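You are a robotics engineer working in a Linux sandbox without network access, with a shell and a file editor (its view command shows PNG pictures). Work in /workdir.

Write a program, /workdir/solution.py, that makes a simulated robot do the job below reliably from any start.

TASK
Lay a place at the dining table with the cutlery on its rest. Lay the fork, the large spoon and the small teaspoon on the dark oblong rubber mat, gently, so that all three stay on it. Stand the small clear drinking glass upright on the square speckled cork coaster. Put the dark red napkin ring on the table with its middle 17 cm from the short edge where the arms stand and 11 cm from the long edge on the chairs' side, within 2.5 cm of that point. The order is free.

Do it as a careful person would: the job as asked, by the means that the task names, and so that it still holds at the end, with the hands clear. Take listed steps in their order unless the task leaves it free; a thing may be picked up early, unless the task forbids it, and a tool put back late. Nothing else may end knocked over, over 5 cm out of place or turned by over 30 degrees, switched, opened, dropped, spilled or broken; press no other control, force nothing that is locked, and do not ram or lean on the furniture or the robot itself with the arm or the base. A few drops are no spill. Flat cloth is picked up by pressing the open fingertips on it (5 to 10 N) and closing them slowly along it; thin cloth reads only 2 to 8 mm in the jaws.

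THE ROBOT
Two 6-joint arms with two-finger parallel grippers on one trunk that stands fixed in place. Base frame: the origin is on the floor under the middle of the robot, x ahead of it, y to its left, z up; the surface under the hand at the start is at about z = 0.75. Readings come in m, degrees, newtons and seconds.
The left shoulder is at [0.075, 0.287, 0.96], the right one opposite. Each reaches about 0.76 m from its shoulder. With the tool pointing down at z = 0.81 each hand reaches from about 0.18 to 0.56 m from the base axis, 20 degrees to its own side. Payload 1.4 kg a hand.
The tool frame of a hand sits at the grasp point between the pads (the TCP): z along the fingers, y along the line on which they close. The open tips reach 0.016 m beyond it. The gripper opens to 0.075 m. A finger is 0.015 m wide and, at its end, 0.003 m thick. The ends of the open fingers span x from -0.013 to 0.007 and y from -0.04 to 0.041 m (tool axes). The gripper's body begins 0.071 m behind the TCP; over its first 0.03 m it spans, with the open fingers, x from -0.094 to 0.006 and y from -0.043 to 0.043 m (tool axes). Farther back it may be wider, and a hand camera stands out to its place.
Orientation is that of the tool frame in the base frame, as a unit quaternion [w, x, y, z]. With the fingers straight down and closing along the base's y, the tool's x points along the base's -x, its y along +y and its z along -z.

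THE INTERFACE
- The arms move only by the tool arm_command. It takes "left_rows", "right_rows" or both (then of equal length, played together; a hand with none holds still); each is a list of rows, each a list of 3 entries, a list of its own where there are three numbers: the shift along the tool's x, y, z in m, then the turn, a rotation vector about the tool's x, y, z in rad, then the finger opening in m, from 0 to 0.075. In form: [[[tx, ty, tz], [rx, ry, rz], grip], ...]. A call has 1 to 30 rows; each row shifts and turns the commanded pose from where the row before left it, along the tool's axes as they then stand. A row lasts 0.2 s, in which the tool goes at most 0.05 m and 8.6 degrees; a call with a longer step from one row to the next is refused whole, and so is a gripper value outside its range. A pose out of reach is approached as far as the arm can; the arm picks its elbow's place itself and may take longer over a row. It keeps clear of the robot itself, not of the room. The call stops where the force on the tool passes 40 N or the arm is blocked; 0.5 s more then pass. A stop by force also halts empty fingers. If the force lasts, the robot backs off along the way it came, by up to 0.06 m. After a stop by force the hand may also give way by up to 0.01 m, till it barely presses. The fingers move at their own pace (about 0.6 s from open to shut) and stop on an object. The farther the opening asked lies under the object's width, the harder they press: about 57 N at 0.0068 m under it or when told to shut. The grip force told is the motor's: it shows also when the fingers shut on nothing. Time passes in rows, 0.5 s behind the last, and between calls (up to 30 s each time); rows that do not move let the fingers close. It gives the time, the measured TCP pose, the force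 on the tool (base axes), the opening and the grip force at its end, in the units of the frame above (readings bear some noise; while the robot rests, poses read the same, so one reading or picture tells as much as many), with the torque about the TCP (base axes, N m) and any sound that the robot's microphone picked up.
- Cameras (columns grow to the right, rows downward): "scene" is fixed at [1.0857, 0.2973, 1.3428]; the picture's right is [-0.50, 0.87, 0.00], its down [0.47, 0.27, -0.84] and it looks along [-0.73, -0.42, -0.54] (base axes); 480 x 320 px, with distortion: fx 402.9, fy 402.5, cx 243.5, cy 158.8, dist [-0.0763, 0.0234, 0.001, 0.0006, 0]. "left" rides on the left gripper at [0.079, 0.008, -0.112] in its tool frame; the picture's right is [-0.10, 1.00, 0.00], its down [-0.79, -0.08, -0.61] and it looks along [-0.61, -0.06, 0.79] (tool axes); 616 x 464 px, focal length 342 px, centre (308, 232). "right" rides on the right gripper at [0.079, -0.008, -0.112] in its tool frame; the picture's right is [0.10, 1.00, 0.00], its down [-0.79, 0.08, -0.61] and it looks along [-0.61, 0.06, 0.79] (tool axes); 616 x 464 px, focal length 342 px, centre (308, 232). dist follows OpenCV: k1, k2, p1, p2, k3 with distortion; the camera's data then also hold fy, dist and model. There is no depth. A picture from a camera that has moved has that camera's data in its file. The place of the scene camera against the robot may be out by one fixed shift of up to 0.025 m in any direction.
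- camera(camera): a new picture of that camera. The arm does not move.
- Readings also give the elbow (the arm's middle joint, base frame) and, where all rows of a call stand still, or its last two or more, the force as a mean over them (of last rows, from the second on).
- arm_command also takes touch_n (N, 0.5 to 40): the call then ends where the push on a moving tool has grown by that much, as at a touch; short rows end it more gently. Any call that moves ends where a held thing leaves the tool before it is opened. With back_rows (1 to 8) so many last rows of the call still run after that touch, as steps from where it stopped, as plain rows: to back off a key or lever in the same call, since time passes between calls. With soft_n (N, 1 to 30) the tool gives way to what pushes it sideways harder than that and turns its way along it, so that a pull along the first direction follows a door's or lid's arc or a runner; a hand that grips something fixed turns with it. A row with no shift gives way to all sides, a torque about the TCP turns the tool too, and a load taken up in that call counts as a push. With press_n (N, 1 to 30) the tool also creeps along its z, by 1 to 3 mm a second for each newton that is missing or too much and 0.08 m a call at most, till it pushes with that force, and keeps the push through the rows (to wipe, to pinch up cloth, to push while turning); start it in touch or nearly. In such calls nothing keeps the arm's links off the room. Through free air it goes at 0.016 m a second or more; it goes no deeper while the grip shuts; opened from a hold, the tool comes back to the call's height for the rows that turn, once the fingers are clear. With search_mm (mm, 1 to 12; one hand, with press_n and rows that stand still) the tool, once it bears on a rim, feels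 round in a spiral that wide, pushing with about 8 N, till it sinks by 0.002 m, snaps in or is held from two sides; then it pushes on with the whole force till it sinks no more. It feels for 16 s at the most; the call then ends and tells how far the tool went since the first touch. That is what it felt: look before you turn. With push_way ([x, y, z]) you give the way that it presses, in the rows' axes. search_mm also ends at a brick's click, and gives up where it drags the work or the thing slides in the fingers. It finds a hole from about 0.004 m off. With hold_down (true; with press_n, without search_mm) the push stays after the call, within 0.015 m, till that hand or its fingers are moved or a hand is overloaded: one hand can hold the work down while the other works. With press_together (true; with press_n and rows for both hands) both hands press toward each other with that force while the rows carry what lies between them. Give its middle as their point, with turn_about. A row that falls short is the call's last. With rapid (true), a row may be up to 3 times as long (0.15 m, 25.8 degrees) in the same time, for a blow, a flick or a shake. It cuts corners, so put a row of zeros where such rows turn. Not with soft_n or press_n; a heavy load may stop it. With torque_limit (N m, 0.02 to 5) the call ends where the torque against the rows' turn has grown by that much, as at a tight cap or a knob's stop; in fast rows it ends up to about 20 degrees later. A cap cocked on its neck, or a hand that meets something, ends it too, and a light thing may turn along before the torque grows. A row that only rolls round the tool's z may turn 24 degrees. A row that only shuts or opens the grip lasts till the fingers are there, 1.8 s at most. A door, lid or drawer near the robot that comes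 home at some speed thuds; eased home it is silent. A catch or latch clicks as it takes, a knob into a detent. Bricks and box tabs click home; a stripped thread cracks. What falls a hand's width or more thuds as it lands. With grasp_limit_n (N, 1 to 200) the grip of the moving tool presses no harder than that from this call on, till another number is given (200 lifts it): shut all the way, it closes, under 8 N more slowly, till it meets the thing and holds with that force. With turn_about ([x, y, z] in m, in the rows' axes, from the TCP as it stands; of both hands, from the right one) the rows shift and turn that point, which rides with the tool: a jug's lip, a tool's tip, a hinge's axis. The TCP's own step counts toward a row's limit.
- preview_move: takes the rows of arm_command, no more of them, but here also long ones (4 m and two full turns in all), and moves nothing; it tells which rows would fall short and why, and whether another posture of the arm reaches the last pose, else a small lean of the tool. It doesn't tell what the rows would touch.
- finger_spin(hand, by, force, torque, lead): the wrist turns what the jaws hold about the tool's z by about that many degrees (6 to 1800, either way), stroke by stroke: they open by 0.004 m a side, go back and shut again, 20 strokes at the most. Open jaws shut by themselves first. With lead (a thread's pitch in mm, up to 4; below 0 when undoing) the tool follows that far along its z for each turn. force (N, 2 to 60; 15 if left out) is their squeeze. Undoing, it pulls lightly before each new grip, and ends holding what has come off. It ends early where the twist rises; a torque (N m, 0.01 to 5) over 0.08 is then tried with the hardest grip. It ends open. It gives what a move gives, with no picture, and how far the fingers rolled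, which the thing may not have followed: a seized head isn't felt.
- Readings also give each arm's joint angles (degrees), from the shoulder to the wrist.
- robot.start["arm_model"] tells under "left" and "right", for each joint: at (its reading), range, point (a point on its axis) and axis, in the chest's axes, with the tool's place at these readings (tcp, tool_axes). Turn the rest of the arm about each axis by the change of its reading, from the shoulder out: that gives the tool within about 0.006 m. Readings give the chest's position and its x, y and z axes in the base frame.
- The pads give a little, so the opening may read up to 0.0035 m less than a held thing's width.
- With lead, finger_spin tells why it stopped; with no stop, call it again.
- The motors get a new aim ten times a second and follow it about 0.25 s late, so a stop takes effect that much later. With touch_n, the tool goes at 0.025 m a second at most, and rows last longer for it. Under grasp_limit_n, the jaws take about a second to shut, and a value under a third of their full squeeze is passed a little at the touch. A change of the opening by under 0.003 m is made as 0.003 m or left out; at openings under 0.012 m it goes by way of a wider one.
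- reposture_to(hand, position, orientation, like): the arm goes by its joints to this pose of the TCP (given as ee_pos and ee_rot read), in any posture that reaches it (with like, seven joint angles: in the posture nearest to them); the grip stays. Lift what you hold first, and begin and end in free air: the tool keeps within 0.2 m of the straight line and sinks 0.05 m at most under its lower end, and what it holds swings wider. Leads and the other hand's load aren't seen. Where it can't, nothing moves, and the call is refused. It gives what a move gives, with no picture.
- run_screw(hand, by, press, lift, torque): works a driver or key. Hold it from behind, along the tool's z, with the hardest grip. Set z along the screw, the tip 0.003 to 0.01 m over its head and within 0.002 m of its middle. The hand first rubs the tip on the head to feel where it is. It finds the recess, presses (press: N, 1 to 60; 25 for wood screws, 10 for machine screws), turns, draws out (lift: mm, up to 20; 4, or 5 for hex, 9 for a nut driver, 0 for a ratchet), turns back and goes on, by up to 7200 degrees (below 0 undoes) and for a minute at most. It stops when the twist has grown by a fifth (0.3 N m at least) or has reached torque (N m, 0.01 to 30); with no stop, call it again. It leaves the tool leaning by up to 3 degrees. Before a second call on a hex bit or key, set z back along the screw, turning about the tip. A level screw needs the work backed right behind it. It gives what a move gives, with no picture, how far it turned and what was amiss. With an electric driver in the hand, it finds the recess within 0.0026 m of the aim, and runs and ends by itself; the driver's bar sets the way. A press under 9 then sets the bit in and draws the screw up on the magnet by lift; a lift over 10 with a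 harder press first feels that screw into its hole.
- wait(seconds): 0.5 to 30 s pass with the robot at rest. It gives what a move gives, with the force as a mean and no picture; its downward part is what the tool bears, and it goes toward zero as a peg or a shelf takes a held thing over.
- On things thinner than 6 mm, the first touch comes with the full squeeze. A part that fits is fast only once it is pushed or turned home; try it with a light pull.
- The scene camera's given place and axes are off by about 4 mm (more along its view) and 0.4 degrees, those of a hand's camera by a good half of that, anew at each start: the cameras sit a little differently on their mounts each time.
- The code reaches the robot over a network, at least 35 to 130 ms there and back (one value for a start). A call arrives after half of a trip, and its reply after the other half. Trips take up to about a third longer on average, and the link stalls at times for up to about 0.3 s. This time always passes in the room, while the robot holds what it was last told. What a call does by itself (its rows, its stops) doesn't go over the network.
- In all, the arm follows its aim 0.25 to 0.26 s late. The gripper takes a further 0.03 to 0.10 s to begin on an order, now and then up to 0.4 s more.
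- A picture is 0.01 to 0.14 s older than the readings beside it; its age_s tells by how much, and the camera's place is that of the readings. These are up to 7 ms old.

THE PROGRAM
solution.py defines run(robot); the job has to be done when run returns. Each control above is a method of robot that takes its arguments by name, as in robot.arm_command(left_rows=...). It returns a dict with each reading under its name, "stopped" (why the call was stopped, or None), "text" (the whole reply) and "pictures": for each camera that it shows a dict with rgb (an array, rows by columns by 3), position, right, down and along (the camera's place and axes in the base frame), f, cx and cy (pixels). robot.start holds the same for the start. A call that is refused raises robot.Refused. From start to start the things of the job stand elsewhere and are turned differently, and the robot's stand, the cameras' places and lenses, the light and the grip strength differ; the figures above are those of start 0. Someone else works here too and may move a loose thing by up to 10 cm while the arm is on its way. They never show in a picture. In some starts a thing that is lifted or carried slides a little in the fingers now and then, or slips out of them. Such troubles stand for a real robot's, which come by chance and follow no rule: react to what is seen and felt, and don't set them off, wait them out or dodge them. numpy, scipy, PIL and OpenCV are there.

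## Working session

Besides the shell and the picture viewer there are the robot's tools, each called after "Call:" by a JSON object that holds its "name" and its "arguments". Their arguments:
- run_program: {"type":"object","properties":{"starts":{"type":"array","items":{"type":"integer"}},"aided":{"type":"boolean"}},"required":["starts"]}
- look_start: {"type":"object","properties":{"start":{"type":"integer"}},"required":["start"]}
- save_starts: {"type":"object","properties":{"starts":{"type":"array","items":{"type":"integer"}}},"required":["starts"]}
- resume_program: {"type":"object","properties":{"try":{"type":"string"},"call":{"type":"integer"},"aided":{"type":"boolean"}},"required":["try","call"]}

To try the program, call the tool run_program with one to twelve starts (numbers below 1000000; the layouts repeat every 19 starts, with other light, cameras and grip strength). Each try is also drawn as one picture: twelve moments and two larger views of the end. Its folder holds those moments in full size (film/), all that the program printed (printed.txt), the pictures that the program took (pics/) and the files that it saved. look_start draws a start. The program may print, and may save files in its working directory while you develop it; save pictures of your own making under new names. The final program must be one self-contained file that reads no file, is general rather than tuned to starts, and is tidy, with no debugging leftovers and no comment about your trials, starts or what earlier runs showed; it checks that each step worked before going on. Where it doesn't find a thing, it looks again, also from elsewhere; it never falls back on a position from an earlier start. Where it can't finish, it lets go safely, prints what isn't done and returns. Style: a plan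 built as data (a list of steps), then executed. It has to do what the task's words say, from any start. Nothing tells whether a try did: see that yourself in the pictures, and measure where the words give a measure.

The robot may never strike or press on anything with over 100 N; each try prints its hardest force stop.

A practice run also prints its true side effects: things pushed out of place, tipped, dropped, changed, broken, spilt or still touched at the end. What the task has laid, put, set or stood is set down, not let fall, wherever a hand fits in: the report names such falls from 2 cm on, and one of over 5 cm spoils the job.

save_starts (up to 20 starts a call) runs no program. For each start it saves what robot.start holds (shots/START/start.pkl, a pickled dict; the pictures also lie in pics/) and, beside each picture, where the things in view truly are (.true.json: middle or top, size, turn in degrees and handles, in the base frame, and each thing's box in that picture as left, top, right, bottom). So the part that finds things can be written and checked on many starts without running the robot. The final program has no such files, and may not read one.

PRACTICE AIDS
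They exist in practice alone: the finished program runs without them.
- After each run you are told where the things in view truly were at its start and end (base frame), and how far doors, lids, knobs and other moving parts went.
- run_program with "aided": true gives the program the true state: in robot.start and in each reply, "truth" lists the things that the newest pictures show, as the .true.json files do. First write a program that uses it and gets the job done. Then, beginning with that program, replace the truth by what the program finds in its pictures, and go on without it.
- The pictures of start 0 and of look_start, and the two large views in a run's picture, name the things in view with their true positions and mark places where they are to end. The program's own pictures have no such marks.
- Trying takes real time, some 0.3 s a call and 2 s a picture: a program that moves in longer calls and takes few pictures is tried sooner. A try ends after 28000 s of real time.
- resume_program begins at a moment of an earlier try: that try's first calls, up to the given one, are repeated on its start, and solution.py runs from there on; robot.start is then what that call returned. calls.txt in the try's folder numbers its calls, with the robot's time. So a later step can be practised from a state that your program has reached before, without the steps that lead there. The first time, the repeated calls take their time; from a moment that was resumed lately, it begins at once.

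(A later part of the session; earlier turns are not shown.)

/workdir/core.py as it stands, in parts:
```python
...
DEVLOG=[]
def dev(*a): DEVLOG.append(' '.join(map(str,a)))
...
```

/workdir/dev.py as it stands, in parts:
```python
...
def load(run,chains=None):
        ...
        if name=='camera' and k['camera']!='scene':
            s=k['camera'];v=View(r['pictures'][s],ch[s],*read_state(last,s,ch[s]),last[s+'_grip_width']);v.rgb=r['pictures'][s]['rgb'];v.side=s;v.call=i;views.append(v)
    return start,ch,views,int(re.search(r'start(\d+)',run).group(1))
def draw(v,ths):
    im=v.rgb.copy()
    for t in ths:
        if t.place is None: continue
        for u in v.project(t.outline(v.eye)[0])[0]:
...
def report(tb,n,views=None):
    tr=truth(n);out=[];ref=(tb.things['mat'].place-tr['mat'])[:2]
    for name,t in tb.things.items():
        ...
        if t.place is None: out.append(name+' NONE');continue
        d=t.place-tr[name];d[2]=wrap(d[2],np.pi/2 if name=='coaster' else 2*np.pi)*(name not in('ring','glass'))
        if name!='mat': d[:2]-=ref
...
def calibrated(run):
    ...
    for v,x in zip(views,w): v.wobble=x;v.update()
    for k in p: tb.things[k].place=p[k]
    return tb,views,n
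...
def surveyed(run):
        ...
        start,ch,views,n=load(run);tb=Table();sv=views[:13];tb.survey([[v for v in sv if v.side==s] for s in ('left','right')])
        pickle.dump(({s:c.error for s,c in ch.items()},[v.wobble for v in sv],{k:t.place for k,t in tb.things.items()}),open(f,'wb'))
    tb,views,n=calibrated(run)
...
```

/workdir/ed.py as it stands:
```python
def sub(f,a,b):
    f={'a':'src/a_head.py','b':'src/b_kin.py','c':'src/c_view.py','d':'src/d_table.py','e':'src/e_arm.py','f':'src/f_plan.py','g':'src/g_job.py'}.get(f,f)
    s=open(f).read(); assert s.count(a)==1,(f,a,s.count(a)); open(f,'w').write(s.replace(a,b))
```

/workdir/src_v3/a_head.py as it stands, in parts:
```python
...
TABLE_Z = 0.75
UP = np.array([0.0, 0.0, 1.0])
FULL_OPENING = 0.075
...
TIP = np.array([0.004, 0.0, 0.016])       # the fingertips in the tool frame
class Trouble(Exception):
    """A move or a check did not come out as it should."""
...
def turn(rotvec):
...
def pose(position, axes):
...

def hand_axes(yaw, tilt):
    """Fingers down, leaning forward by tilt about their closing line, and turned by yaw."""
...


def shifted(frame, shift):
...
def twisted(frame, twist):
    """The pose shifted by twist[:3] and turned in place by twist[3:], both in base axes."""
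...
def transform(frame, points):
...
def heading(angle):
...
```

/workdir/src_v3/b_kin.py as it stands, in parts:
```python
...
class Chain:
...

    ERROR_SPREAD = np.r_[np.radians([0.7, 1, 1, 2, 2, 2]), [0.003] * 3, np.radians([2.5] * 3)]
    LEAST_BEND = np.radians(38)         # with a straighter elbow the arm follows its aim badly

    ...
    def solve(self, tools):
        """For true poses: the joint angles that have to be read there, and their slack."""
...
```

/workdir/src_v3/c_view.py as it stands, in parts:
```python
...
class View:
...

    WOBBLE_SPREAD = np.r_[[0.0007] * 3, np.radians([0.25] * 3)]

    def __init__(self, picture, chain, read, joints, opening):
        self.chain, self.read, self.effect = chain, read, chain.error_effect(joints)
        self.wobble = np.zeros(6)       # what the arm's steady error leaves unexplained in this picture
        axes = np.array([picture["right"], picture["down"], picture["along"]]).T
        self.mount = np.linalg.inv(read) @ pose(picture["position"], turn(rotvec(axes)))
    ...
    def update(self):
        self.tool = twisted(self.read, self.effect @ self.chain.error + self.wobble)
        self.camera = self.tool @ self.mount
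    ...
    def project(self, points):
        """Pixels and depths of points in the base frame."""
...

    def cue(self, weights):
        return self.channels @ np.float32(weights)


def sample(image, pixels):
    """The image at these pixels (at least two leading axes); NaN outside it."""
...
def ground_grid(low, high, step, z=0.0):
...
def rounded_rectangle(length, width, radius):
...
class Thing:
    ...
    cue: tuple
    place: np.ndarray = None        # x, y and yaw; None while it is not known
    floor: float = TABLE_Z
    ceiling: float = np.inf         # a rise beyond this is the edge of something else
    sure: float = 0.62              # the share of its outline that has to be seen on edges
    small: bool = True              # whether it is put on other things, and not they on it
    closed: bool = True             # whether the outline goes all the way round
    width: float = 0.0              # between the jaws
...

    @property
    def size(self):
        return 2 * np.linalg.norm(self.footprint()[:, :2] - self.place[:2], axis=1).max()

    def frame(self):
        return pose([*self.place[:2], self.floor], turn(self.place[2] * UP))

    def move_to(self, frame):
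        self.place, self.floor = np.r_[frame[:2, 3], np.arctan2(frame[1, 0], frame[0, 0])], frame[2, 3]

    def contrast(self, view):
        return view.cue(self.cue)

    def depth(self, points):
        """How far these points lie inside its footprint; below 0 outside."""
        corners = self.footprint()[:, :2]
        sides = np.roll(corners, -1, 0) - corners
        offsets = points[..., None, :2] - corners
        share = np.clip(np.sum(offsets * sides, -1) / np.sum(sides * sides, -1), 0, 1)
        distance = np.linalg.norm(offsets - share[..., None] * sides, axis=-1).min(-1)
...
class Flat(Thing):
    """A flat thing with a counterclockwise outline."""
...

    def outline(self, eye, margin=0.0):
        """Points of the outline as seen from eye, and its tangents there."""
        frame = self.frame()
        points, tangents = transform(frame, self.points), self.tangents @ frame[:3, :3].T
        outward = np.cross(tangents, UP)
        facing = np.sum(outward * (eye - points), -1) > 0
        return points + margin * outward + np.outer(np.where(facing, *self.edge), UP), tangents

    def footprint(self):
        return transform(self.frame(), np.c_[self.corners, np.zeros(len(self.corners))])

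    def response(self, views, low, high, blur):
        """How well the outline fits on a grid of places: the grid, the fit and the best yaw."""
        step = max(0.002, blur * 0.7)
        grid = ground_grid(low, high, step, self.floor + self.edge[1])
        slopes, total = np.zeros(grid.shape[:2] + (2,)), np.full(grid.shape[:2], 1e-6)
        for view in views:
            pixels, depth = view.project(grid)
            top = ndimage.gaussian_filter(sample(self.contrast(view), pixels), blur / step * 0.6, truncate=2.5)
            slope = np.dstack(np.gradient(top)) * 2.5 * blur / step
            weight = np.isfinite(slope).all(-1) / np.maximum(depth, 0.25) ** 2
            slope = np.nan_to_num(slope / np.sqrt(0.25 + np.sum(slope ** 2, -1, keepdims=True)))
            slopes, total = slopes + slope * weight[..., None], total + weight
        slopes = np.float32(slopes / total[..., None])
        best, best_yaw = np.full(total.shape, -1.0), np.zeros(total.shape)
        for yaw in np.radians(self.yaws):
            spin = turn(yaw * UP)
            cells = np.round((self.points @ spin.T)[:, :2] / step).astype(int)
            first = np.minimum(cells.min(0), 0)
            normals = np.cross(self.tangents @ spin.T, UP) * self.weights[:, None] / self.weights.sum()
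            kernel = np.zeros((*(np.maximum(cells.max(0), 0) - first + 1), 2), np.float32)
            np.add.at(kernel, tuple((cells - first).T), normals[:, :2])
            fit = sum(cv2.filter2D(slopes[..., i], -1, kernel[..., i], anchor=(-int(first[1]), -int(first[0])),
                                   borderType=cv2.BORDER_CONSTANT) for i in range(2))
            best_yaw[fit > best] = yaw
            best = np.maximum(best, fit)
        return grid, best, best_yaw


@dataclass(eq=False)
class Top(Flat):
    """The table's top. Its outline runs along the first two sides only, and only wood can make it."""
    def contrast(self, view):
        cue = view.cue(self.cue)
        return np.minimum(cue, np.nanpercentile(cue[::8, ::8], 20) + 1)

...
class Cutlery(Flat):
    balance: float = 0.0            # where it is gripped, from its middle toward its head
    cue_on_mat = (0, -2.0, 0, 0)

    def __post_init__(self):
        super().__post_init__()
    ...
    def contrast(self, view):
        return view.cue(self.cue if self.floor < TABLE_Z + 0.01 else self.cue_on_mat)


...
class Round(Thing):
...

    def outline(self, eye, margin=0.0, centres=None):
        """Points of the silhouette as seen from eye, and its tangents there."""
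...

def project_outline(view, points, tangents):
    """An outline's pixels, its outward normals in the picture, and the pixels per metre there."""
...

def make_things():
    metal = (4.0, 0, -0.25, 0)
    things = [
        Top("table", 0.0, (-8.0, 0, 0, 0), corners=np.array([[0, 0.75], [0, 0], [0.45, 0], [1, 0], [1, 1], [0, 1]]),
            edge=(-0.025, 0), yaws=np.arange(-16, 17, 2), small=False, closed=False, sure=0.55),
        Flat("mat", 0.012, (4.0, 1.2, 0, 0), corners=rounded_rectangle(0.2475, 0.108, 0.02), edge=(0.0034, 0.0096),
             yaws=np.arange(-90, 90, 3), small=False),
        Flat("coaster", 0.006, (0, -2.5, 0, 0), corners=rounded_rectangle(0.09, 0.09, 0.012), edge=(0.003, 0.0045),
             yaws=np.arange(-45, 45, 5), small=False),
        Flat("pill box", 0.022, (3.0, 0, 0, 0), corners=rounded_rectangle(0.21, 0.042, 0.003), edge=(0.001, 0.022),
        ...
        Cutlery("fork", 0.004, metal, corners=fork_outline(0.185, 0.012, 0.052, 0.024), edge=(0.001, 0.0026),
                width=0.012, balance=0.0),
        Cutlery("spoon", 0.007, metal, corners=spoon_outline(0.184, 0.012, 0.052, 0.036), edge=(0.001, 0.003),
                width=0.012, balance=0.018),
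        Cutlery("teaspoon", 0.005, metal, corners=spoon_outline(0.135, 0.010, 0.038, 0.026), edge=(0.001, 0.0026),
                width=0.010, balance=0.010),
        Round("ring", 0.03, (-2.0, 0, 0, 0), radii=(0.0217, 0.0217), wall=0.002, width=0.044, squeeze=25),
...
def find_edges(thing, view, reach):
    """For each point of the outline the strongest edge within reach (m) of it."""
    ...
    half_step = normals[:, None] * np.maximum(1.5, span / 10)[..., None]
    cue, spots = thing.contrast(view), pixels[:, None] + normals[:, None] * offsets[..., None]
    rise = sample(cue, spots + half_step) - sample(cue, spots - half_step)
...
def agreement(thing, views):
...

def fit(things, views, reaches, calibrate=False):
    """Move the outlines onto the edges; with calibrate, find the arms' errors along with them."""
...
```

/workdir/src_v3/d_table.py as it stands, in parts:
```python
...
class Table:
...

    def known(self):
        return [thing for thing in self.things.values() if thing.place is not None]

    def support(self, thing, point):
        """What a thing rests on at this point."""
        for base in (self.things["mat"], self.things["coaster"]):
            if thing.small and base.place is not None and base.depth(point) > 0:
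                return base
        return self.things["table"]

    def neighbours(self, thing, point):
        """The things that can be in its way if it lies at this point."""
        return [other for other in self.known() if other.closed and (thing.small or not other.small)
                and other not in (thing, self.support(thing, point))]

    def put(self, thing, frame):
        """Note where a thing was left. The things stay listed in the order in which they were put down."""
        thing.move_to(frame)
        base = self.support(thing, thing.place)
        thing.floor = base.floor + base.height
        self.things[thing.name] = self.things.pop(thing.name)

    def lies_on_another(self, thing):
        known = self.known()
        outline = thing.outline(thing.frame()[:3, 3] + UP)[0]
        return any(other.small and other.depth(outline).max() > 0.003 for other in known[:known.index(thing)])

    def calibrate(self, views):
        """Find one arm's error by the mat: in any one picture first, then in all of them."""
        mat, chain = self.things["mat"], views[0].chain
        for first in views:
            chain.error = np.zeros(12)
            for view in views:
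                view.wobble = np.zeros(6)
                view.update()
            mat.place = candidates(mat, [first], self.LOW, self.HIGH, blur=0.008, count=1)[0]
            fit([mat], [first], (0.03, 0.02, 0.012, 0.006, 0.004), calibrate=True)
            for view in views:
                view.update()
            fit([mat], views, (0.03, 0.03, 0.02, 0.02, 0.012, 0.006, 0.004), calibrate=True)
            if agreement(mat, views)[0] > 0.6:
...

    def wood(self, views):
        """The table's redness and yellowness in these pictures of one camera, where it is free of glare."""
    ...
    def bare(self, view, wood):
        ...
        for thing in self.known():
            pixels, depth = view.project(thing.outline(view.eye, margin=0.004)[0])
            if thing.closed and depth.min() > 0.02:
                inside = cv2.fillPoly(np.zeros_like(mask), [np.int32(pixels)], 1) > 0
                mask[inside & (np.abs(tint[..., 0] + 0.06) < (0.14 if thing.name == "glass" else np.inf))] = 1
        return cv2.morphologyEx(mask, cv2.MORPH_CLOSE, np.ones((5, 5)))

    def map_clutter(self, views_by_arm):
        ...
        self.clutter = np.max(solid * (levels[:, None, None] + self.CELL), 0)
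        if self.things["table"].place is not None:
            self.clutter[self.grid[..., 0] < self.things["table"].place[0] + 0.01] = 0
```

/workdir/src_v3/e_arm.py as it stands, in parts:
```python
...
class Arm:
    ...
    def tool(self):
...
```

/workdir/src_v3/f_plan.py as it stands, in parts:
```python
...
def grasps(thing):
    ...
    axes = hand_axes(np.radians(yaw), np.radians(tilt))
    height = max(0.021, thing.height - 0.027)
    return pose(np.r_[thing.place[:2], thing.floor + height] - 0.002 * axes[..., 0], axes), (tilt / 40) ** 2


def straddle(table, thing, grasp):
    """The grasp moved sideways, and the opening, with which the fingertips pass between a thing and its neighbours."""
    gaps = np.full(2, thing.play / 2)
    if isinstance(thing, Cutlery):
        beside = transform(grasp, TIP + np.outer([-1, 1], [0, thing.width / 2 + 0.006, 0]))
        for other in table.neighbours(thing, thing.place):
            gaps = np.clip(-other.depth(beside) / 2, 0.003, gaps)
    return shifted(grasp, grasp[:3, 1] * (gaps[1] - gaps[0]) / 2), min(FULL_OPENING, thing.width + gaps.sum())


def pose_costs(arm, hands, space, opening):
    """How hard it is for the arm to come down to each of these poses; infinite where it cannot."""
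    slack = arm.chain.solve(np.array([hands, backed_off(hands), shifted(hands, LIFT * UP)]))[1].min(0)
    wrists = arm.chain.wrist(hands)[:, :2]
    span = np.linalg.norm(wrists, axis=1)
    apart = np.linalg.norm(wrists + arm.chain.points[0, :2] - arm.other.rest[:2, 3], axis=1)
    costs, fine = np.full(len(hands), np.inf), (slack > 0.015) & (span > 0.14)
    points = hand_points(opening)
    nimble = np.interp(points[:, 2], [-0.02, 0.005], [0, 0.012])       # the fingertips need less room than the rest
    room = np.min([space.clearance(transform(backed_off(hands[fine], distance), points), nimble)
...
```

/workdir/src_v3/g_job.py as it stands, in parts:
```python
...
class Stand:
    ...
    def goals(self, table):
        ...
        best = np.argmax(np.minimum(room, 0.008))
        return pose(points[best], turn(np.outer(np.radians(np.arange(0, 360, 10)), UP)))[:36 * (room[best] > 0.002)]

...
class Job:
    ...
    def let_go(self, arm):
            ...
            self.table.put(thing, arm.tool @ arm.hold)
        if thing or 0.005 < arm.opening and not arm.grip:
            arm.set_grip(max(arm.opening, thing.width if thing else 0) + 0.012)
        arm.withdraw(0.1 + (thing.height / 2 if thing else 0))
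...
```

```bash
cd /workdir && python3 - <<'E'
from ed import sub
import re
# ---- a_head
sub('a','''def hand_axes(yaw, tilt):''','''def level(position, yaw):
    return pose(position, turn(np.multiply.outer(yaw, UP)))


def hand_axes(yaw, tilt):''')
# ---- c_view
sub('c','''        self.wobble = np.zeros(6)       # what the arm's steady error leaves unexplained in this picture
''','''        self.error = np.zeros(6)        # what the arm's steady error leaves unexplained in this picture
        self.cues = {}
''')
sub('c','''    WOBBLE_SPREAD =''','''    ERROR_SPREAD =''')
sub('c','''self.effect @ self.chain.error + self.wobble)''','''self.effect @ self.chain.error + self.error)''')
sub('c','''    def cue(self, weights):
        return self.channels @ np.float32(weights)
''','''    def mask(self, thing, margin):
        """The pixels that a thing covers."""
        pixels, depth = self.project(thing.outline(self.eye, margin)[0])
        mask = np.zeros(self.channels.shape[:2], np.uint8)
        return (cv2.fillPoly(mask, [np.int32(pixels)], 1) if depth.max() > 0.02 else mask) > 0

    def cue(self, thing):
        """The thing's contrast in this picture. The last few are kept."""
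        if thing.cue not in self.cues:
            self.cues = dict(list(self.cues.items())[-1:] + [(thing.cue, thing.contrast(self))])
        return self.cues[thing.cue]
''')
sub('c','''    place: np.ndarray = None        # x, y and yaw; None while it is not known
    floor: float = TABLE_Z
''','''    frame: np.ndarray = None        # its pose, at the middle of its underside; None while it is not known
''')
sub('c','''    @property
    def size(self):
        return 2 * np.linalg.norm(self.footprint()[:, :2] - self.place[:2], axis=1).max()

    def frame(self):
        return pose([*self.place[:2], self.floor], turn(self.place[2] * UP))

    def move_to(self, frame):
        self.place, self.floor = np.r_[frame[:2, 3], np.arctan2(frame[1, 0], frame[0, 0])], frame[2, 3]

    def contrast(self, view):
        return view.cue(self.cue)
''','''    @property
    def centre(self):
        return self.frame[:3, 3] + self.frame[:3, 2] * self.height / 2

    @property
    def yaw(self):
        return np.arctan2(-self.frame[0, 1], self.frame[1, 1])

    @property
    def top(self):
        return transform(self.frame, self.body())[:, 2].max()

    @property
    def size(self):
        return 2 * np.linalg.norm(self.body()[:, :2], axis=1).max()

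    def contrast(self, view):
        return view.channels @ np.float32(self.cue)
''')
sub('c','''        frame = self.frame()
        points, tangents = transform(frame, self.points), self.tangents @ frame[:3, :3].T
        outward = np.cross(tangents, UP)
        facing = np.sum(outward * (eye - points), -1) > 0
        return points + margin * outward + np.outer(np.where(facing, *self.edge), UP), tangents

    def footprint(self):
        return transform(self.frame(), np.c_[self.corners, np.zeros(len(self.corners))])

    def response(self, views, low, high, blur):
        """How well the outline fits on a grid of places: the grid, the fit and the best yaw."""
        step = max(0.002, blur * 0.7)
        grid = ground_grid(low, high, step, self.floor + self.edge[1])
''','''        points, tangents = transform(self.frame, self.points), self.tangents @ self.frame[:3, :3].T
        outward = np.cross(tangents, self.frame[:3, 2])
        facing = np.sum(outward * (eye - points), -1) > 0
        return points + margin * outward + np.outer(np.where(facing, *self.edge), self.frame[:3, 2]), tangents

    def body(self):
        """Its corners, below and above, in its own axes."""
        return np.vstack([np.c_[self.corners, np.full(len(self.corners), z)] for z in (0, self.height)])

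    def footprint(self):
        return transform(self.frame, self.body()[:len(self.corners)])

    def response(self, views, grid, blur):
        """How well the outline fits at each place of a grid, and at which yaw."""
        step = grid[1, 0, 0] - grid[0, 0, 0]
''')
sub('c','''            pixels, depth = view.project(grid)
            top = ndimage.gaussian_filter(sample(self.contrast(view), pixels), blur / step * 0.6, truncate=2.5)''','''            pixels, depth = view.project(grid + self.edge[1] * UP)
            top = ndimage.gaussian_filter(sample(view.cue(self), pixels), blur / step * 0.6, truncate=2.5)''')
sub('c','''        return grid, best, best_yaw''','''        return best, best_yaw''')
sub('c','''        cue = view.cue(self.cue)
        return np.minimum''','''        cue = super().contrast(view)
        return np.minimum''')
sub('c','''    balance: float = 0.0            # where it is gripped, from its middle toward its head
    cue_on_mat = (0, -2.0, 0, 0)
''','''    balance: float = 0.0            # where it is gripped, from its middle toward its head
    mat: Flat = None
    cue_on_mat = (0, -2.0, 0, 0)
''')
sub('c','''        return view.cue(self.cue if self.floor < TABLE_Z + 0.01 else self.cue_on_mat)
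''','''        """One cue on the wood and another on the mat, each against its own ground, so that no step lies between."""
        inner, outer = (view.mask(self.mat, margin) for margin in (-0.004, 0.004))
        result = np.full(inner.shape, -np.inf, np.float32)
        for weights, certain, possible in ((self.cue, ~outer, ~inner), (self.cue_on_mat, inner, outer)):
            cue = view.channels @ np.float32(weights)
            used = np.float32(certain & np.isfinite(cue))
            total, count = (cv2.blur(part, (91, 91)) for part in (np.nan_to_num(cue) * used, used))
            result = np.maximum(result, np.where(possible & (count > 1e-3), cue - total / (count + 1e-6), -np.inf))
        return np.where(np.isinf(result), np.nan, result)
''')
s=open('src/c_view.py').read()
a=s.index('    def outline(self, eye, margin=0.0, centres=None):');b=s.index('def project_outline')
s=s[:a]+'''    def outline(self, eye, margin=0.0):
        """Points of the silhouette as seen from eye, and its tangents there."""
        offset = np.einsum("...i,...ij->...j", eye - self.frame[..., :3, 3], self.frame[..., :3, :3])
        x, y, z = np.split(offset, 3, -1)
        taper = (self.radii[1] - self.radii[0]) / self.height
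        half = np.arccos(np.clip((self.radii[0] + taper * z) / (np.hypot(x, y) + 1e-9), -1, 1))
        below, above = 2 * half - 2 * np.pi * (z < self.foot), 2 * np.pi * (z > self.height) - 2 * half
        share, ones = (np.arange(12) + 0.5) / 12, np.ones(12)
        angles = np.concatenate([below * share - half, half * ones, half + above * share, -half * ones], -1)
        senses = np.repeat(np.sign(np.concatenate([below, 0 * half, above, 0 * half], -1)), 12, -1)[..., None]
        heights = self.foot + np.r_[0 * ones, share, ones, share[::-1]][:, None] * (self.height - self.foot)
        outward, rising = heading(np.arctan2(y, x) + angles), np.repeat([0, 1, 0, -1], 12)[:, None]
        points = outward * (self.radii[0] + taper * heights + margin) + heights * UP
        tangents = senses * np.cross(UP, outward) + rising * (UP + taper * outward)
        return transform(self.frame, points), tangents @ np.swapaxes(self.frame[..., :3, :3], -1, -2)

    def body(self):
        """Its rims, below and above, in its own axes."""
        rim = heading(np.arange(16) * np.pi / 8)
        return np.vstack([rim * (radius + self.wall) + z * UP for radius, z in zip(self.radii, (0, self.height))])

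    def footprint(self):
        points = transform(self.frame, self.body())
        return points[cv2.convexHull(np.float32(points[:, :2]), returnPoints=False)[:, 0]]

    def response(self, views, grid, blur):
        total, count = np.zeros(grid.shape[:2]), np.zeros(grid.shape[:2])
        for view in views:
            cue = cv2.blur(view.cue(self), (3, 3))
            for row, centres in enumerate(grid):
                outlines = replace(self, frame=level(centres, 0.0)).outline(view.eye)
                pixels, normals, scale = project_outline(view, *outlines)
                across = normals * scale[..., None] * blur
                rise = sample(cue, pixels + across) - sample(cue, pixels - across)
                total[row] += np.nansum(np.clip(rise, -0.7, 0.7) * (np.abs(rise) < self.ceiling), -1) / 0.7
                count[row] += np.isfinite(rise).sum(-1)
        return total / np.maximum(count, len(self.weights)), np.zeros(total.shape)


'''+s[b:]
a=s.index('def fit(things')
s=s[:a]+'''LEVEL = np.array([0.02, 0.02, 1e-6, 1e-6, 1e-6, 0.2])       # how freely a fit may shift and turn a thing
LOOSE = np.array([0.02, 0.02, 0.005, 0.1, 0.1, 0.2])


def fit(things, views, reaches, calibrate=False, freedom=LEVEL):
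    """Move the outlines onto the edges; with calibrate, find the errors of the arms and views along with them."""
    erring = list(dict.fromkeys([view.chain for view in views] + views)) if calibrate else []
    spreads = [freedom] * len(things) + [owner.ERROR_SPREAD for owner in erring]
    ends = np.cumsum([len(spread) for spread in spreads])
    columns = {owner: slice(end - len(spread), end) for owner, spread, end in zip(things + erring, spreads, ends)}
    prior = np.concatenate(spreads) ** -2.0
    for reach in reaches:
        rows, misses, weights, softness = [], [], [], []
        for view, thing in product(views, things):
            edges = find_edges(thing, view, reach)
            used = edges["strength"] > 0
            points, normals, scale = edges["points"][used], edges["normals"][used], edges["scale"][used]
            slant = np.sum(normals * (view.project(points)[0] - view.centre), 1) / view.focal
            pull = scale[:, None] * np.c_[normals, -slant] @ view.camera[:3, :3].T
            row = np.zeros((len(points), ends[-1]))
            row[:, columns[thing]] = np.c_[pull, np.cross(points - thing.frame[:3, 3], pull)]
            if calibrate:
                row[:, columns[view]] = -np.c_[pull, np.cross(points - view.tool[:3, 3], pull)]
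                row[:, columns[view.chain]] = row[:, columns[view]] @ view.effect
            rows.append(row)
            misses.append(edges["miss"][used])
            weights.append(edges["strength"][used] / 2.5 ** 2)
            softness.append(np.maximum(0.8, 0.3 * reach * scale))
        rows, misses, weights, softness = map(np.concatenate, (rows, misses, weights, softness))
        values = np.concatenate([np.zeros(6 * len(things))] + [owner.error for owner in erring])
        step = np.zeros(ends[-1])
        for _ in range(4):
            weighted = rows.T * weights / (1 + ((misses - rows @ step) / softness) ** 2)
            step = np.linalg.solve(weighted @ rows + np.diag(prior), weighted @ misses - prior * values)
        for thing in things:
            thing.frame = twisted(thing.frame, step[columns[thing]])
        for owner in erring:
            owner.error = owner.error + step[columns[owner]]
        for view in views:
            view.update()


def candidates(thing, views, low, high, floor=TABLE_Z, blur=0.004, count=6):
    """The level poses on this floor in which the outline fits best, best first."""
    grid = ground_grid(low, high, 0.005 if isinstance(thing, Round) else 0.7 * blur, floor)
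    response, yaws = thing.response(views, grid, blur)
    peaks = np.argwhere(response == ndimage.maximum_filter(response, 7))
    peaks = sorted(map(tuple, peaks), key=lambda peak: -response[peak])[:count]
    return [level(grid[peak], yaws[peak]) for peak in peaks]
'''
s=s.replace('cue, spots = thing.contrast(view), pixels','cue, spots = view.cue(thing), pixels')
a=s.index('def make_things');b=s.index('        Flat("coaster"')
s=s[:a]+'''def make_things():
    metal = (4.0, 0, -0.25, 0)
    mat = Flat("mat", 0.012, (4.0, 1.2, 0, 0), corners=rounded_rectangle(0.2475, 0.108, 0.02), edge=(0.0034, 0.0096),
               yaws=np.arange(-90, 90, 3), small=False)
    things = [
        Top("table", 0.0, (-8.0, 0, 0, 0), corners=np.array([[0, 0.75], [0, 0], [0.45, 0], [1, 0], [1, 1], [0, 1]]),
            edge=(-0.025, 0), yaws=np.arange(-16, 17, 2), small=False, closed=False, sure=0.55),
        mat,
'''+s[b:]
s=s.replace('balance=0.0),','balance=0.0, mat=mat),').replace('balance=0.018),','balance=0.018, mat=mat),').replace('balance=0.010),','balance=0.010, mat=mat),')
open('src/c_view.py','w').write(s)

# ---- d_table
s=open('src/d_table.py').read()
a=s.index('    def known(self):');b=s.index('    def wood(self')
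s=s[:a]+'''    def known(self):
        return [thing for thing in self.things.values() if thing.frame is not None]

    def support(self, thing, point):
        """What a thing rests on if its middle is at this point."""
        for base in (self.things["mat"], self.things["coaster"]):
            if thing.small and base.frame is not None and base.depth(point) > 0:
                return base
        return self.things["table"]

    def resting(self, thing, frame):
        """The pose in which a thing comes to rest level below this one."""
        above = replace(thing, frame=frame)
        return level([*above.centre[:2], TABLE_Z + self.support(thing, above.centre).height], above.yaw)

    def put(self, thing, frame):
        """Note where a thing was left. The things stay listed in the order in which they were put down."""
        thing.frame = self.resting(thing, frame)
        self.things[thing.name] = self.things.pop(thing.name)

    def lies_on_another(self, thing):
        known = self.known()
        outline = thing.outline(thing.centre + UP)[0]
        return any(other.small and other.depth(outline).max() > 0.003 for other in known[:known.index(thing)])

    def calibrate(self, views):
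        """Find one arm's error by the mat: in any one picture first, then in all of them."""
        mat, chain = self.things["mat"], views[0].chain
        for first in views:
            chain.error = np.zeros(12)
            for view in views:
                view.error = np.zeros(6)
                view.update()
            mat.frame = candidates(mat, [first], self.LOW, self.HIGH, blur=0.008, count=1)[0]
            fit([mat], [first], (0.03, 0.02, 0.012, 0.006, 0.004), calibrate=True)
            for view in views:
                view.update()
            fit([mat], views, (0.03, 0.03, 0.02, 0.02, 0.012, 0.006, 0.004), calibrate=True)
            if agreement(mat, views)[0] > 0.6:
                return mat.frame
        raise Trouble("the mat was not found")

    def survey(self, views_by_arm):
        """Find the arms' errors, the things and the clutter. What is seen clearly takes its place first."""
        mat, views = self.things["mat"], sum(views_by_arm, [])
        if mat.frame is None or not self.locate(mat, views):
            first, second = (self.calibrate(own) for own in views_by_arm)
            mat.frame = shifted(first, (second - first)[:3, 3] / 2)
        fit([mat], views, (0.02, 0.012, 0.006, 0.004), calibrate=True)
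        expected = {thing: thing.frame for thing in self.things.values() if thing is not mat}
        for thing in expected:
            thing.frame = None
        for margin, thing in product((self.BENEFIT, 0), expected):
            if thing.frame is None and self.locate(thing, views, expected[thing], np.inf, margin):
                fit(self.known(), views, (0.005, 0.004) * isinstance(thing, Flat), calibrate=True)
        fit(self.known(), views, (0.004, 0.003, 0.003), calibrate=True)
        self.map_clutter(views_by_arm)

    def try_place(self, thing, views, frame, enough=0.5, freedom=LEVEL):
        """How well the thing agrees with the pictures when it is fitted from this pose on, and its pose then."""
        trial = replace(thing, frame=frame)
        fit([trial], views, (0.008, 0.006, 0.004, 0.003), freedom=freedom)
        score, seen = agreement(trial, views)
        return score * min(1, seen / enough) * self.has_room(trial), trial.frame

    def has_room(self, thing):
        """Whether a thing can be where it is: on the table, and not for the most part in the place of another."""
        base = self.support(thing, thing.centre)
        spine = thing.centre + np.outer(np.linspace(-0.4, 0.4, 9), thing.frame[:3, 0]) * thing.size * thing.long
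        taken = any(np.mean(other.depth(spine) > -0.004 * other.small) > 0.7 for other in self.known()
                    if other.closed and other.small >= thing.small and other.name != thing.name)
        return not thing.closed or not taken and (base.frame is None or base.depth(thing.centre) > -0.005)

    def locate(self, thing, views, expected=None, within=0.14, margin=0.0):
        """Whether the thing is seen where it is expected or within that distance. If so, its pose is noted."""
        expected, trials = thing.frame if expected is None else expected, []
        low, high, centre = self.LOW, self.HIGH, np.zeros(2)
        if expected is not None:
            trials, centre = [(*self.try_place(thing, views, expected, enough=0.3), self.BENEFIT)], expected[:2, 3]
            low, high = np.maximum(low, centre - within - 0.1), np.minimum(high, centre + within + 0.1)
        if not trials or trials[0][0] < 0.8:
            for floor in (0, self.things["mat"].height) if isinstance(thing, Cutlery) else (0,):
                for frame in candidates(thing, views, low, high, TABLE_Z + floor):
                    if np.linalg.norm(frame[:2, 3] - centre) < within:
                        bonus = -self.BENEFIT * (len(views) == 1)
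                        trials.append((*self.try_place(thing, views, self.resting(thing, frame)), bonus))
        trials.sort(key=lambda trial: -trial[0] - trial[2])
        dev("  locate", thing.name, len(views), ["%.2f%+.2f" % (t[0], t[2]) for t in trials[:3]], np.round((trials[0][1][:2, 3] - centre) * 1000, 1))  #DEV
        if thing.small and len(views) > 1 and trials[0][0] < 0.8:
            trials += [(*self.try_place(thing, views, frame, freedom=LOOSE), bonus - 0.1)
                       for _, frame, bonus in trials[:3]]
            dev("  loose", thing.name, [("%.2f%+.2f" % (t[0], t[2]), np.round(t[1][:3, 3] * 1000).tolist(), np.round(np.degrees(np.arcsin(t[1][2, :2]))).tolist()) for t in trials[-3:]])  #DEV
        score, frame, bonus = max(trials, key=lambda trial: trial[0] + trial[2])
        if score + bonus > thing.sure + margin:
            thing.frame = frame
        return thing.frame is frame

'''+s[b:]
s=s.replace('''            pixels, depth = view.project(thing.outline(view.eye, margin=0.004)[0])
            if thing.closed and depth.min() > 0.02:
                inside = cv2.fillPoly(np.zeros_like(mask), [np.int32(pixels)], 1) > 0
                mask[inside & (np.abs(tint[..., 0] + 0.06) < (0.14 if thing.name == "glass" else np.inf))] = 1
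''','''            if thing.closed:
                plain = np.abs(tint[..., 0] + 0.06) < (0.14 if thing.name == "glass" else np.inf)
                mask[view.mask(thing, 0.004) & plain] = 1
''')
s=s.replace('''        if self.things["table"].place is not None:
            self.clutter[self.grid[..., 0] < self.things["table"].place[0] + 0.01] = 0''','''        if self.things["table"].frame is not None:
            self.clutter[self.grid[..., 0] < self.things["table"].centre[0] + 0.01] = 0''')
open('src/d_table.py','w').write(s)
sub('c','''    closed: bool = True ''','''    long = False                    # whether it can lie across another thing
    closed: bool = True ''')
sub('c','''    cue_on_mat = (0, -2.0, 0, 0)
''','''    cue_on_mat, long = (0, -2.0, 0, 0), True
''')
E
sed -i 's/\.wobble/.error/g' dev.py
grep -n "place\b\|\.floor\|frame()\|move_to\|neighbours" src/e_arm.py src/f_plan.py src/g_job.py | cut -c1-170
```

```text
src/e_arm.py:45:                dev("STOPPED", len(self.robot.log), reply["text"][-500:].replace("\n", " | "))  #DEV
src/e_arm.py:89:    def move_to(self, target, step):
src/e_arm.py:109:            self.move_to(shifted(target, -depth * UP), 0.005)
src/f_plan.py:16:                top = thing.floor + thing.height - TABLE_Z
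src/f_plan.py:44:        axes = hand_axes(thing.place[2] + np.radians(yaw), np.radians(tilt))
src/f_plan.py:45:        points = transform(thing.frame(), np.outer(thing.balance + shift, [1, 0, 0]))
src/f_plan.py:51:    return pose(np.r_[thing.place[:2], thing.floor + height] - 0.002 * axes[..., 0], axes), (tilt / 40) ** 2
src/f_plan.py:55:    """The grasp moved sideways, and the opening, with which the fingertips pass between a thing and its neighbours."""
src/f_plan.py:59:        for other in table.neighbours(thing, thing.place):
src/f_plan.py:87:        around = Space(table, (thing, table.support(thing, thing.place)))
src/f_plan.py:95:    ends = goals[:, None] @ np.linalg.inv(thing.frame()) @ hands
src/g_job.py:18:        return (thing.place is not None and base.place is not None
src/g_job.py:22:        """The roomiest place on the base for each way round."""
src/g_job.py:30:            frames = base.frame() @ pose(spots, turn(np.arccos(way) * UP))
src/g_job.py:33:            astray = np.abs(spots[:, :2] * [way, np.sign(np.cos(base.place[2]))] - self.spot) @ [0.02, 0.7]
src/g_job.py:49:        return f"the {self.thing} at its place on the {self.base}"
src/g_job.py:53:        return transform(base.frame(), np.array([[*self.spot, base.height]]))[0]
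src/g_job.py:57:        return (thing.place is not None and base.place is not None
src/g_job.py:58:                and np.linalg.norm(thing.place[:2] - self.point(table)[:2]) < self.within)
src/g_job.py:61:        """The nearest free place, at any yaw."""
src/g_job.py:78:# Where each hand looks from (x, y, z, yaw, tilt). The last place is also where it waits.
src/g_job.py:113:            outline = transform(np.linalg.inv(arm.thing.frame()), arm.thing.footprint())
src/g_job.py:138:            for place in SURVEY[arm.side]:
src/g_job.py:139:                path = self.way(arm, lookout(*np.add(place, variation)))
src/g_job.py:147:        dev("survey", [len(v) for v in views_by_arm], {t.name: np.round(t.place[:2] * 1000).astype(int).tolist() for t in self.table.known()})  #DEV
src/g_job.py:151:        before = thing.frame()
src/g_job.py:152:        riders = [other for other in self.table.known() if self.table.support(other, other.place) is thing]
src/g_job.py:156:            rider.move_to(thing.frame() @ np.linalg.inv(before) @ rider.frame())
src/g_job.py:157:        change = twist_between(before, thing.frame())
src/g_job.py:163:        """A free place on the table within easy reach of both arms."""
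src/g_job.py:177:            if np.linalg.norm(relay[0, :2, 3] - thing.place[:2]) > 0.04:
src/g_job.py:188:            if best[0] > 4 and all(self.table.things[name].place is not None for name in (step.thing, step.base)):
src/g_job.py:199:        flat, relative = isinstance(thing, Cutlery), np.linalg.inv(thing.frame()) @ grasp
src/g_job.py:204:            grasp = thing.frame() @ relative
src/g_job.py:205:            arm.move_to(backed_off(grasp, distance), 0.016 if distance > 0.015 else 0.005)
src/g_job.py:215:        arm.thing, arm.hold, arm.load = thing, np.linalg.inv(arm.tool) @ thing.frame(), thing.weight
src/g_job.py:217:        arm.move_to(shifted(arm.tool, LIFT * UP), 0.008)
src/g_job.py:222:        grasp = arm.thing.frame() @ np.linalg.inv(arm.hold)
src/g_job.py:225:            raise Trouble(f"the {arm.thing.name} cannot be set down at its place")
src/g_job.py:230:        """Carry the held thing to its place on the base, wherever that is on arrival."""
src/g_job.py:233:            end, before = self.carry(arm, step.goals(self.table)), base.frame()
src/g_job.py:235:                return base.frame() @ np.linalg.inv(before) @ end
src/g_job.py:240:        arm.move_to(near, 0.008)
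src/g_job.py:244:        arm.move_to(shifted(end, -0.002 * UP), 0.004)
src/g_job.py:258:        """Take the step's thing to its place or to a relay place, and see where it has come to lie."""
src/g_job.py:278:        """After a trouble: if the hand still holds a thing, set it down at a free place or else right below."""
src/g_job.py:286:                    arm.move_to(shifted(arm.tool, (base.floor + base.height - frame[2, 3]) * UP), 0.004)
```

```bash
cd /workdir && python3 - <<'E'
from ed import sub
sub('d','''        taken = any(np.mean(other.depth(spine) > -0.004 * other.small) > 0.7 for other in self.known()
                    if other.closed and other.small >= thing.small and other.name != thing.name)
''','''        taken = any(np.mean(other.depth(spine) > -0.004 * other.small) > 0.7 for other in self.known()
                    if other.closed and other.small <= thing.small and other.name not in (thing.name, base.name))
''')
sub('c','''        return np.arctan2(-self.frame[0, 1], self.frame[1, 1])''','''        return np.arctan2(self.frame[1, 0], self.frame[0, 0])''')
sub('c','''            row[:, columns[thing]] = np.c_[pull, np.cross(points - thing.frame[:3, 3], pull)]
''','''            moment, axis = np.cross(points - thing.frame[:3, 3], pull), thing.frame[:3, 2]
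            row[:, columns[thing]] = np.c_[pull, moment - isinstance(thing, Round) * np.outer(moment @ axis, axis)]
''')
sub('c','''    def contrast(self, view):
        return view.channels @ np.float32(self.cue)
''','''    def in_jaws(self):
        """Its pose once the jaws have closed on it."""
        return self.frame

    def contrast(self, view):
        return view.channels @ np.float32(self.cue)
''')
sub('c','''    def contrast(self, view):
        """One cue on''','''    def in_jaws(self):
        return level(self.frame[:3, 3], self.yaw)

    def contrast(self, view):
        """One cue on''')
sub('f','''                top = thing.floor + thing.height - TABLE_Z
                heights = np.maximum(heights, cv2.fillPoly(np.zeros_like(heights), [cells], top, shift=4))''','''                shape = cv2.fillPoly(np.zeros_like(heights), [cells], thing.top - TABLE_Z, shift=4)
                heights = np.maximum(heights, shape)''')
sub('f','''thing.place[2] + np.radians(yaw)''','''thing.yaw + np.radians(yaw)''')
sub('f','''transform(thing.frame(), np.outer(thing.balance + shift''','''transform(thing.frame, np.outer(thing.balance + shift''')
sub('f','''    height = max(0.021, thing.height - 0.027)
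    return pose(np.r_[thing.place[:2], thing.floor + height] - 0.002 * axes[..., 0], axes), (tilt / 40) ** 2
''','''    hands = thing.frame @ pose(max(0.021, thing.height - 0.027) * UP - 0.002 * axes[..., 0], axes)
    fine = (np.abs(hands[:, 2, 1]) < 0.1) & (hands[:, 2, 2] < -0.5)
    return hands[fine], (tilt[fine] / 40) ** 2
''')
s=open('src/f_plan.py').read()
a=s.index('def straddle');b=s.index('def pose_costs')
s=s[:a]+'''def straddle(table, thing, grasp):
    """The grasp moved aside, and the opening, with which the fingertips pass between a thing and its neighbours.

    Where a fingertip has no room beside the mat or the coaster, the jaws open far to the other side and reach
    down to the table, so that they rake the thing clear as they close.
    """
    gaps, sink = np.full(2, thing.play / 2), 0.0
    if isinstance(thing, Cutlery):
        beside = transform(grasp, TIP + np.outer([-1, 1], [0, thing.width / 2 + 0.006, 0]))
        higher = [other for other in table.known() if other is not thing and other.top > beside[0, 2] + 0.002]
        room = np.min([np.ones(2)] + [-other.depth(beside) / 2 for other in higher], 0)
        if room.min() < 0.003 and any(not other.small and other.depth(beside).max() > -0.006 for other in higher):
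            gaps[np.argmax(room)], sink = 0.04, max(0.0, beside[0, 2] - TABLE_Z - 0.002)
        gaps = np.clip(room, 0.003, gaps)
    shift = grasp[:3, 1] * (gaps[1] - gaps[0]) / 2 - sink * UP
    return shifted(grasp, shift), min(FULL_OPENING, thing.width + gaps.sum())


'''+s[b:]
s=s.replace('table.support(thing, thing.place)','table.support(thing, thing.centre)').replace('np.linalg.inv(thing.frame()) @ hands','np.linalg.inv(thing.in_jaws()) @ hands')
open('src/f_plan.py','w').write(s)
s=open('src/g_job.py').read()
s=s.replace('.place is not None','.frame is not None').replace('base.frame()','base.frame').replace('np.cos(base.place[2])','base.frame[0, 0]')
s=s.replace('pose(spots, turn(np.arccos(way) * UP))','level(spots, np.arccos(way))')
s=s.replace('''        return (thing.frame is not None and base.frame is not None
                and np.linalg.norm(thing.place[:2] - self.point(table)[:2]) < self.within)''','''        return (thing.frame is not None and base.frame is not None and thing.frame[2, 2] > 0.95
                and np.linalg.norm((thing.centre - self.point(table))[:2]) < self.within)''')
s=s.replace('pose(points[best], turn(np.outer(np.radians(np.arange(0, 360, 10)), UP)))','level(points[best], np.radians(np.arange(0, 360, 10)))')
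s=s.replace('''            outline = transform(np.linalg.inv(arm.thing.frame()), arm.thing.footprint())
            points = np.vstack([points, transform(arm.hold, outline)])''','''            points = np.vstack([points, transform(arm.hold, arm.thing.body())])''')
s=s.replace('t.place[:2] * 1000','t.frame[:2, 3] * 1000')
s=s.replace('self.table.support(other, other.place)','self.table.support(other, other.centre)')
s=s.replace('rider.move_to(thing.frame() @ np.linalg.inv(before) @ rider.frame())','rider.frame = thing.frame @ np.linalg.inv(before) @ rider.frame')
s=s.replace('thing.place[:2]','thing.centre[:2]')
s=s.replace('np.linalg.inv(arm.tool) @ thing.frame(), thing.weight','np.linalg.inv(arm.tool) @ thing.in_jaws(), thing.weight')
s=s.replace('grasp = arm.thing.frame() @ np.linalg.inv(arm.hold)','grasp = arm.thing.in_jaws() @ np.linalg.inv(arm.hold)')
s=s.replace('thing.frame()','thing.frame').replace('(base.floor + base.height - frame[2, 3])','(base.top - frame[2, 3])')
s=s.replace('''        if thing or 0.005 < arm.opening and not arm.grip:
''','''        if not arm.grip:
''')
open('src/g_job.py','w').write(s)
sub('d','''TABLE_Z + self.support(thing, above.centre).height]''','''TABLE_Z + self.support(thing, above.centre).height]''')
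s=open('dev.py').read()
s=s.replace("if t.place is None","if t.frame is None").replace("tb.things['mat'].place-tr","place(tb.things['mat'])-tr").replace("d=t.place-tr[name]","d=place(t)-tr[name]")
s=s.replace("for k in p: tb.things[k].place=p[k]","for k in p: tb.things[k].frame=p[k]").replace("{k:t.place for","{k:t.frame for").replace("cal.pkl","cal2.pkl")
s+='''def place(t): return np.r_[t.frame[:2,3],t.yaw]
def surveys(views):
    """index lists of the survey views: runs of views with shut jaws"""
    out=[];cur=[]
    for v in views:
        if v.opening<0.0055 and v.read[2,3]>0.89: cur.append(v)
        else:
            if len(cur)>=10: out.append(cur)
            cur=[]
    if len(cur)>=10: out.append(cur)
    return out
'''
s=s.replace("v.side=s;","v.side=s;v.opening=last[s+'_grip_width'];")
open('dev.py','w').write(s)
E
cat > surv.py <<'E'
from dev import *
for run in sys.argv[1:]:
    run=os.path.basename(run);start,ch,views,n=load(run);tb=Table();k=12 if run.startswith('005') else 13;sv=views[:k];by=[[v for v in sv if v.side==s] for s in ('left','right')]
    DEVLOG.clear();t0=time.time();tb.survey(by);print(run,report(tb,n,sv),'%.0fs'%(time.time()-t0),sum('loose' in l for l in DEVLOG),flush=True)
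E
python3 build.py && python3 -m cProfile -s cumtime surv.py runs/018_start38 | head -40 | cut -c1-200
```

```text
018_start38 tab(-8 7 -1)0.86 mat(-2 -3 -1)1.00 coa(4 3 -0)0.93 for(-2 1 -1)0.98 spo(-3 1 -1)0.98 tea(3 -0 -1)0.94 rin(4 0 -0)0.79 gla(2 -6 0)0.89 23s 1
         4594508 function calls (4578087 primitive calls) in 23.776 seconds

   Ordered by: cumulative time

   ncalls  tottime  percall  cumtime  percall filename:lineno(function)
    405/1    0.005    0.000   23.781   23.781 {built-in method builtins.exec}
        1    0.001    0.001   23.781   23.781 surv.py:1(<module>)
        1    0.003    0.003   22.724   22.724 core.py:664(survey)
        9    0.001    0.000   19.881    2.209 core.py:695(locate)
       14    0.002    0.000   17.499    1.250 core.py:599(candidates)
       12    0.526    0.044   10.301    0.858 core.py:381(response)
      997    0.045    0.000    8.524    0.009 {built-in method builtins.sum}
     2985    0.006    0.000    8.479    0.003 core.py:401(<genexpr>)
     1990    8.473    0.004    8.473    0.004 {filter2D}
        2    0.310    0.155    7.147    3.573 core.py:478(response)
       89    0.428    0.005    4.105    0.046 core.py:560(fit)
     6250    0.961    0.000    3.541    0.001 core.py:526(find_edges)
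     5317    1.388    0.000    3.520    0.001 core.py:453(outline)
    10410    0.451    0.000    2.966    0.000 core.py:492(project_outline)
       75    0.001    0.000    2.660    0.035 core.py:680(try_place)
    27046    2.326    0.000    2.326    0.000 core.py:235(project)
       57    0.002    0.000    1.178    0.021 __init__.py:1(<module>)
    46507    1.120    0.000    1.120    0.000 {method 'reduce' of 'numpy.ufunc' objects}
     6408    0.011    0.000    1.031    0.000 core.py:256(cue)
    18315    0.402    0.000    0.978    0.000 numeric.py:1556(cross)
     5343    0.846    0.000    0.952    0.000 core.py:82(heading)
    20978    0.068    0.000    0.942    0.000 core.py:263(sample)
    10539    0.202    0.000    0.884    0.000 core.py:90(unit)
      169    0.277    0.002    0.786    0.005 core.py:432(contrast)
    11300    0.107    0.000    0.691    0.000 _linalg.py:2623(norm)
    20978    0.632    0.000    0.632    0.000 {remap}
        1    0.014    0.014    0.599    0.599 core.py:743(map_clutter)
       85    0.012    0.000    0.535    0.006 core.py:543(agreement)
    54945    0.135    0.000    0.495    0.000 numeric.py:1482(moveaxis)
    12983    0.272    0.000    0.490    0.000 _type_check_impl.py:373(nan_to_num)
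        1    0.003    0.003    0.474    0.474 dev.py:12(load)
    493/1    0.002    0.000    0.456    0.456 <frozen importlib._bootstrap>:1349(_find_and_load)
    492/1    0.002    0.000    0.456    0.456 <frozen importlib._bootstrap>:1304(_find_and_load_unlocked)
    472/1    0.001    0.000    0.456    0.456 <frozen importlib._bootstrap>:911(_load_unlocked)
```

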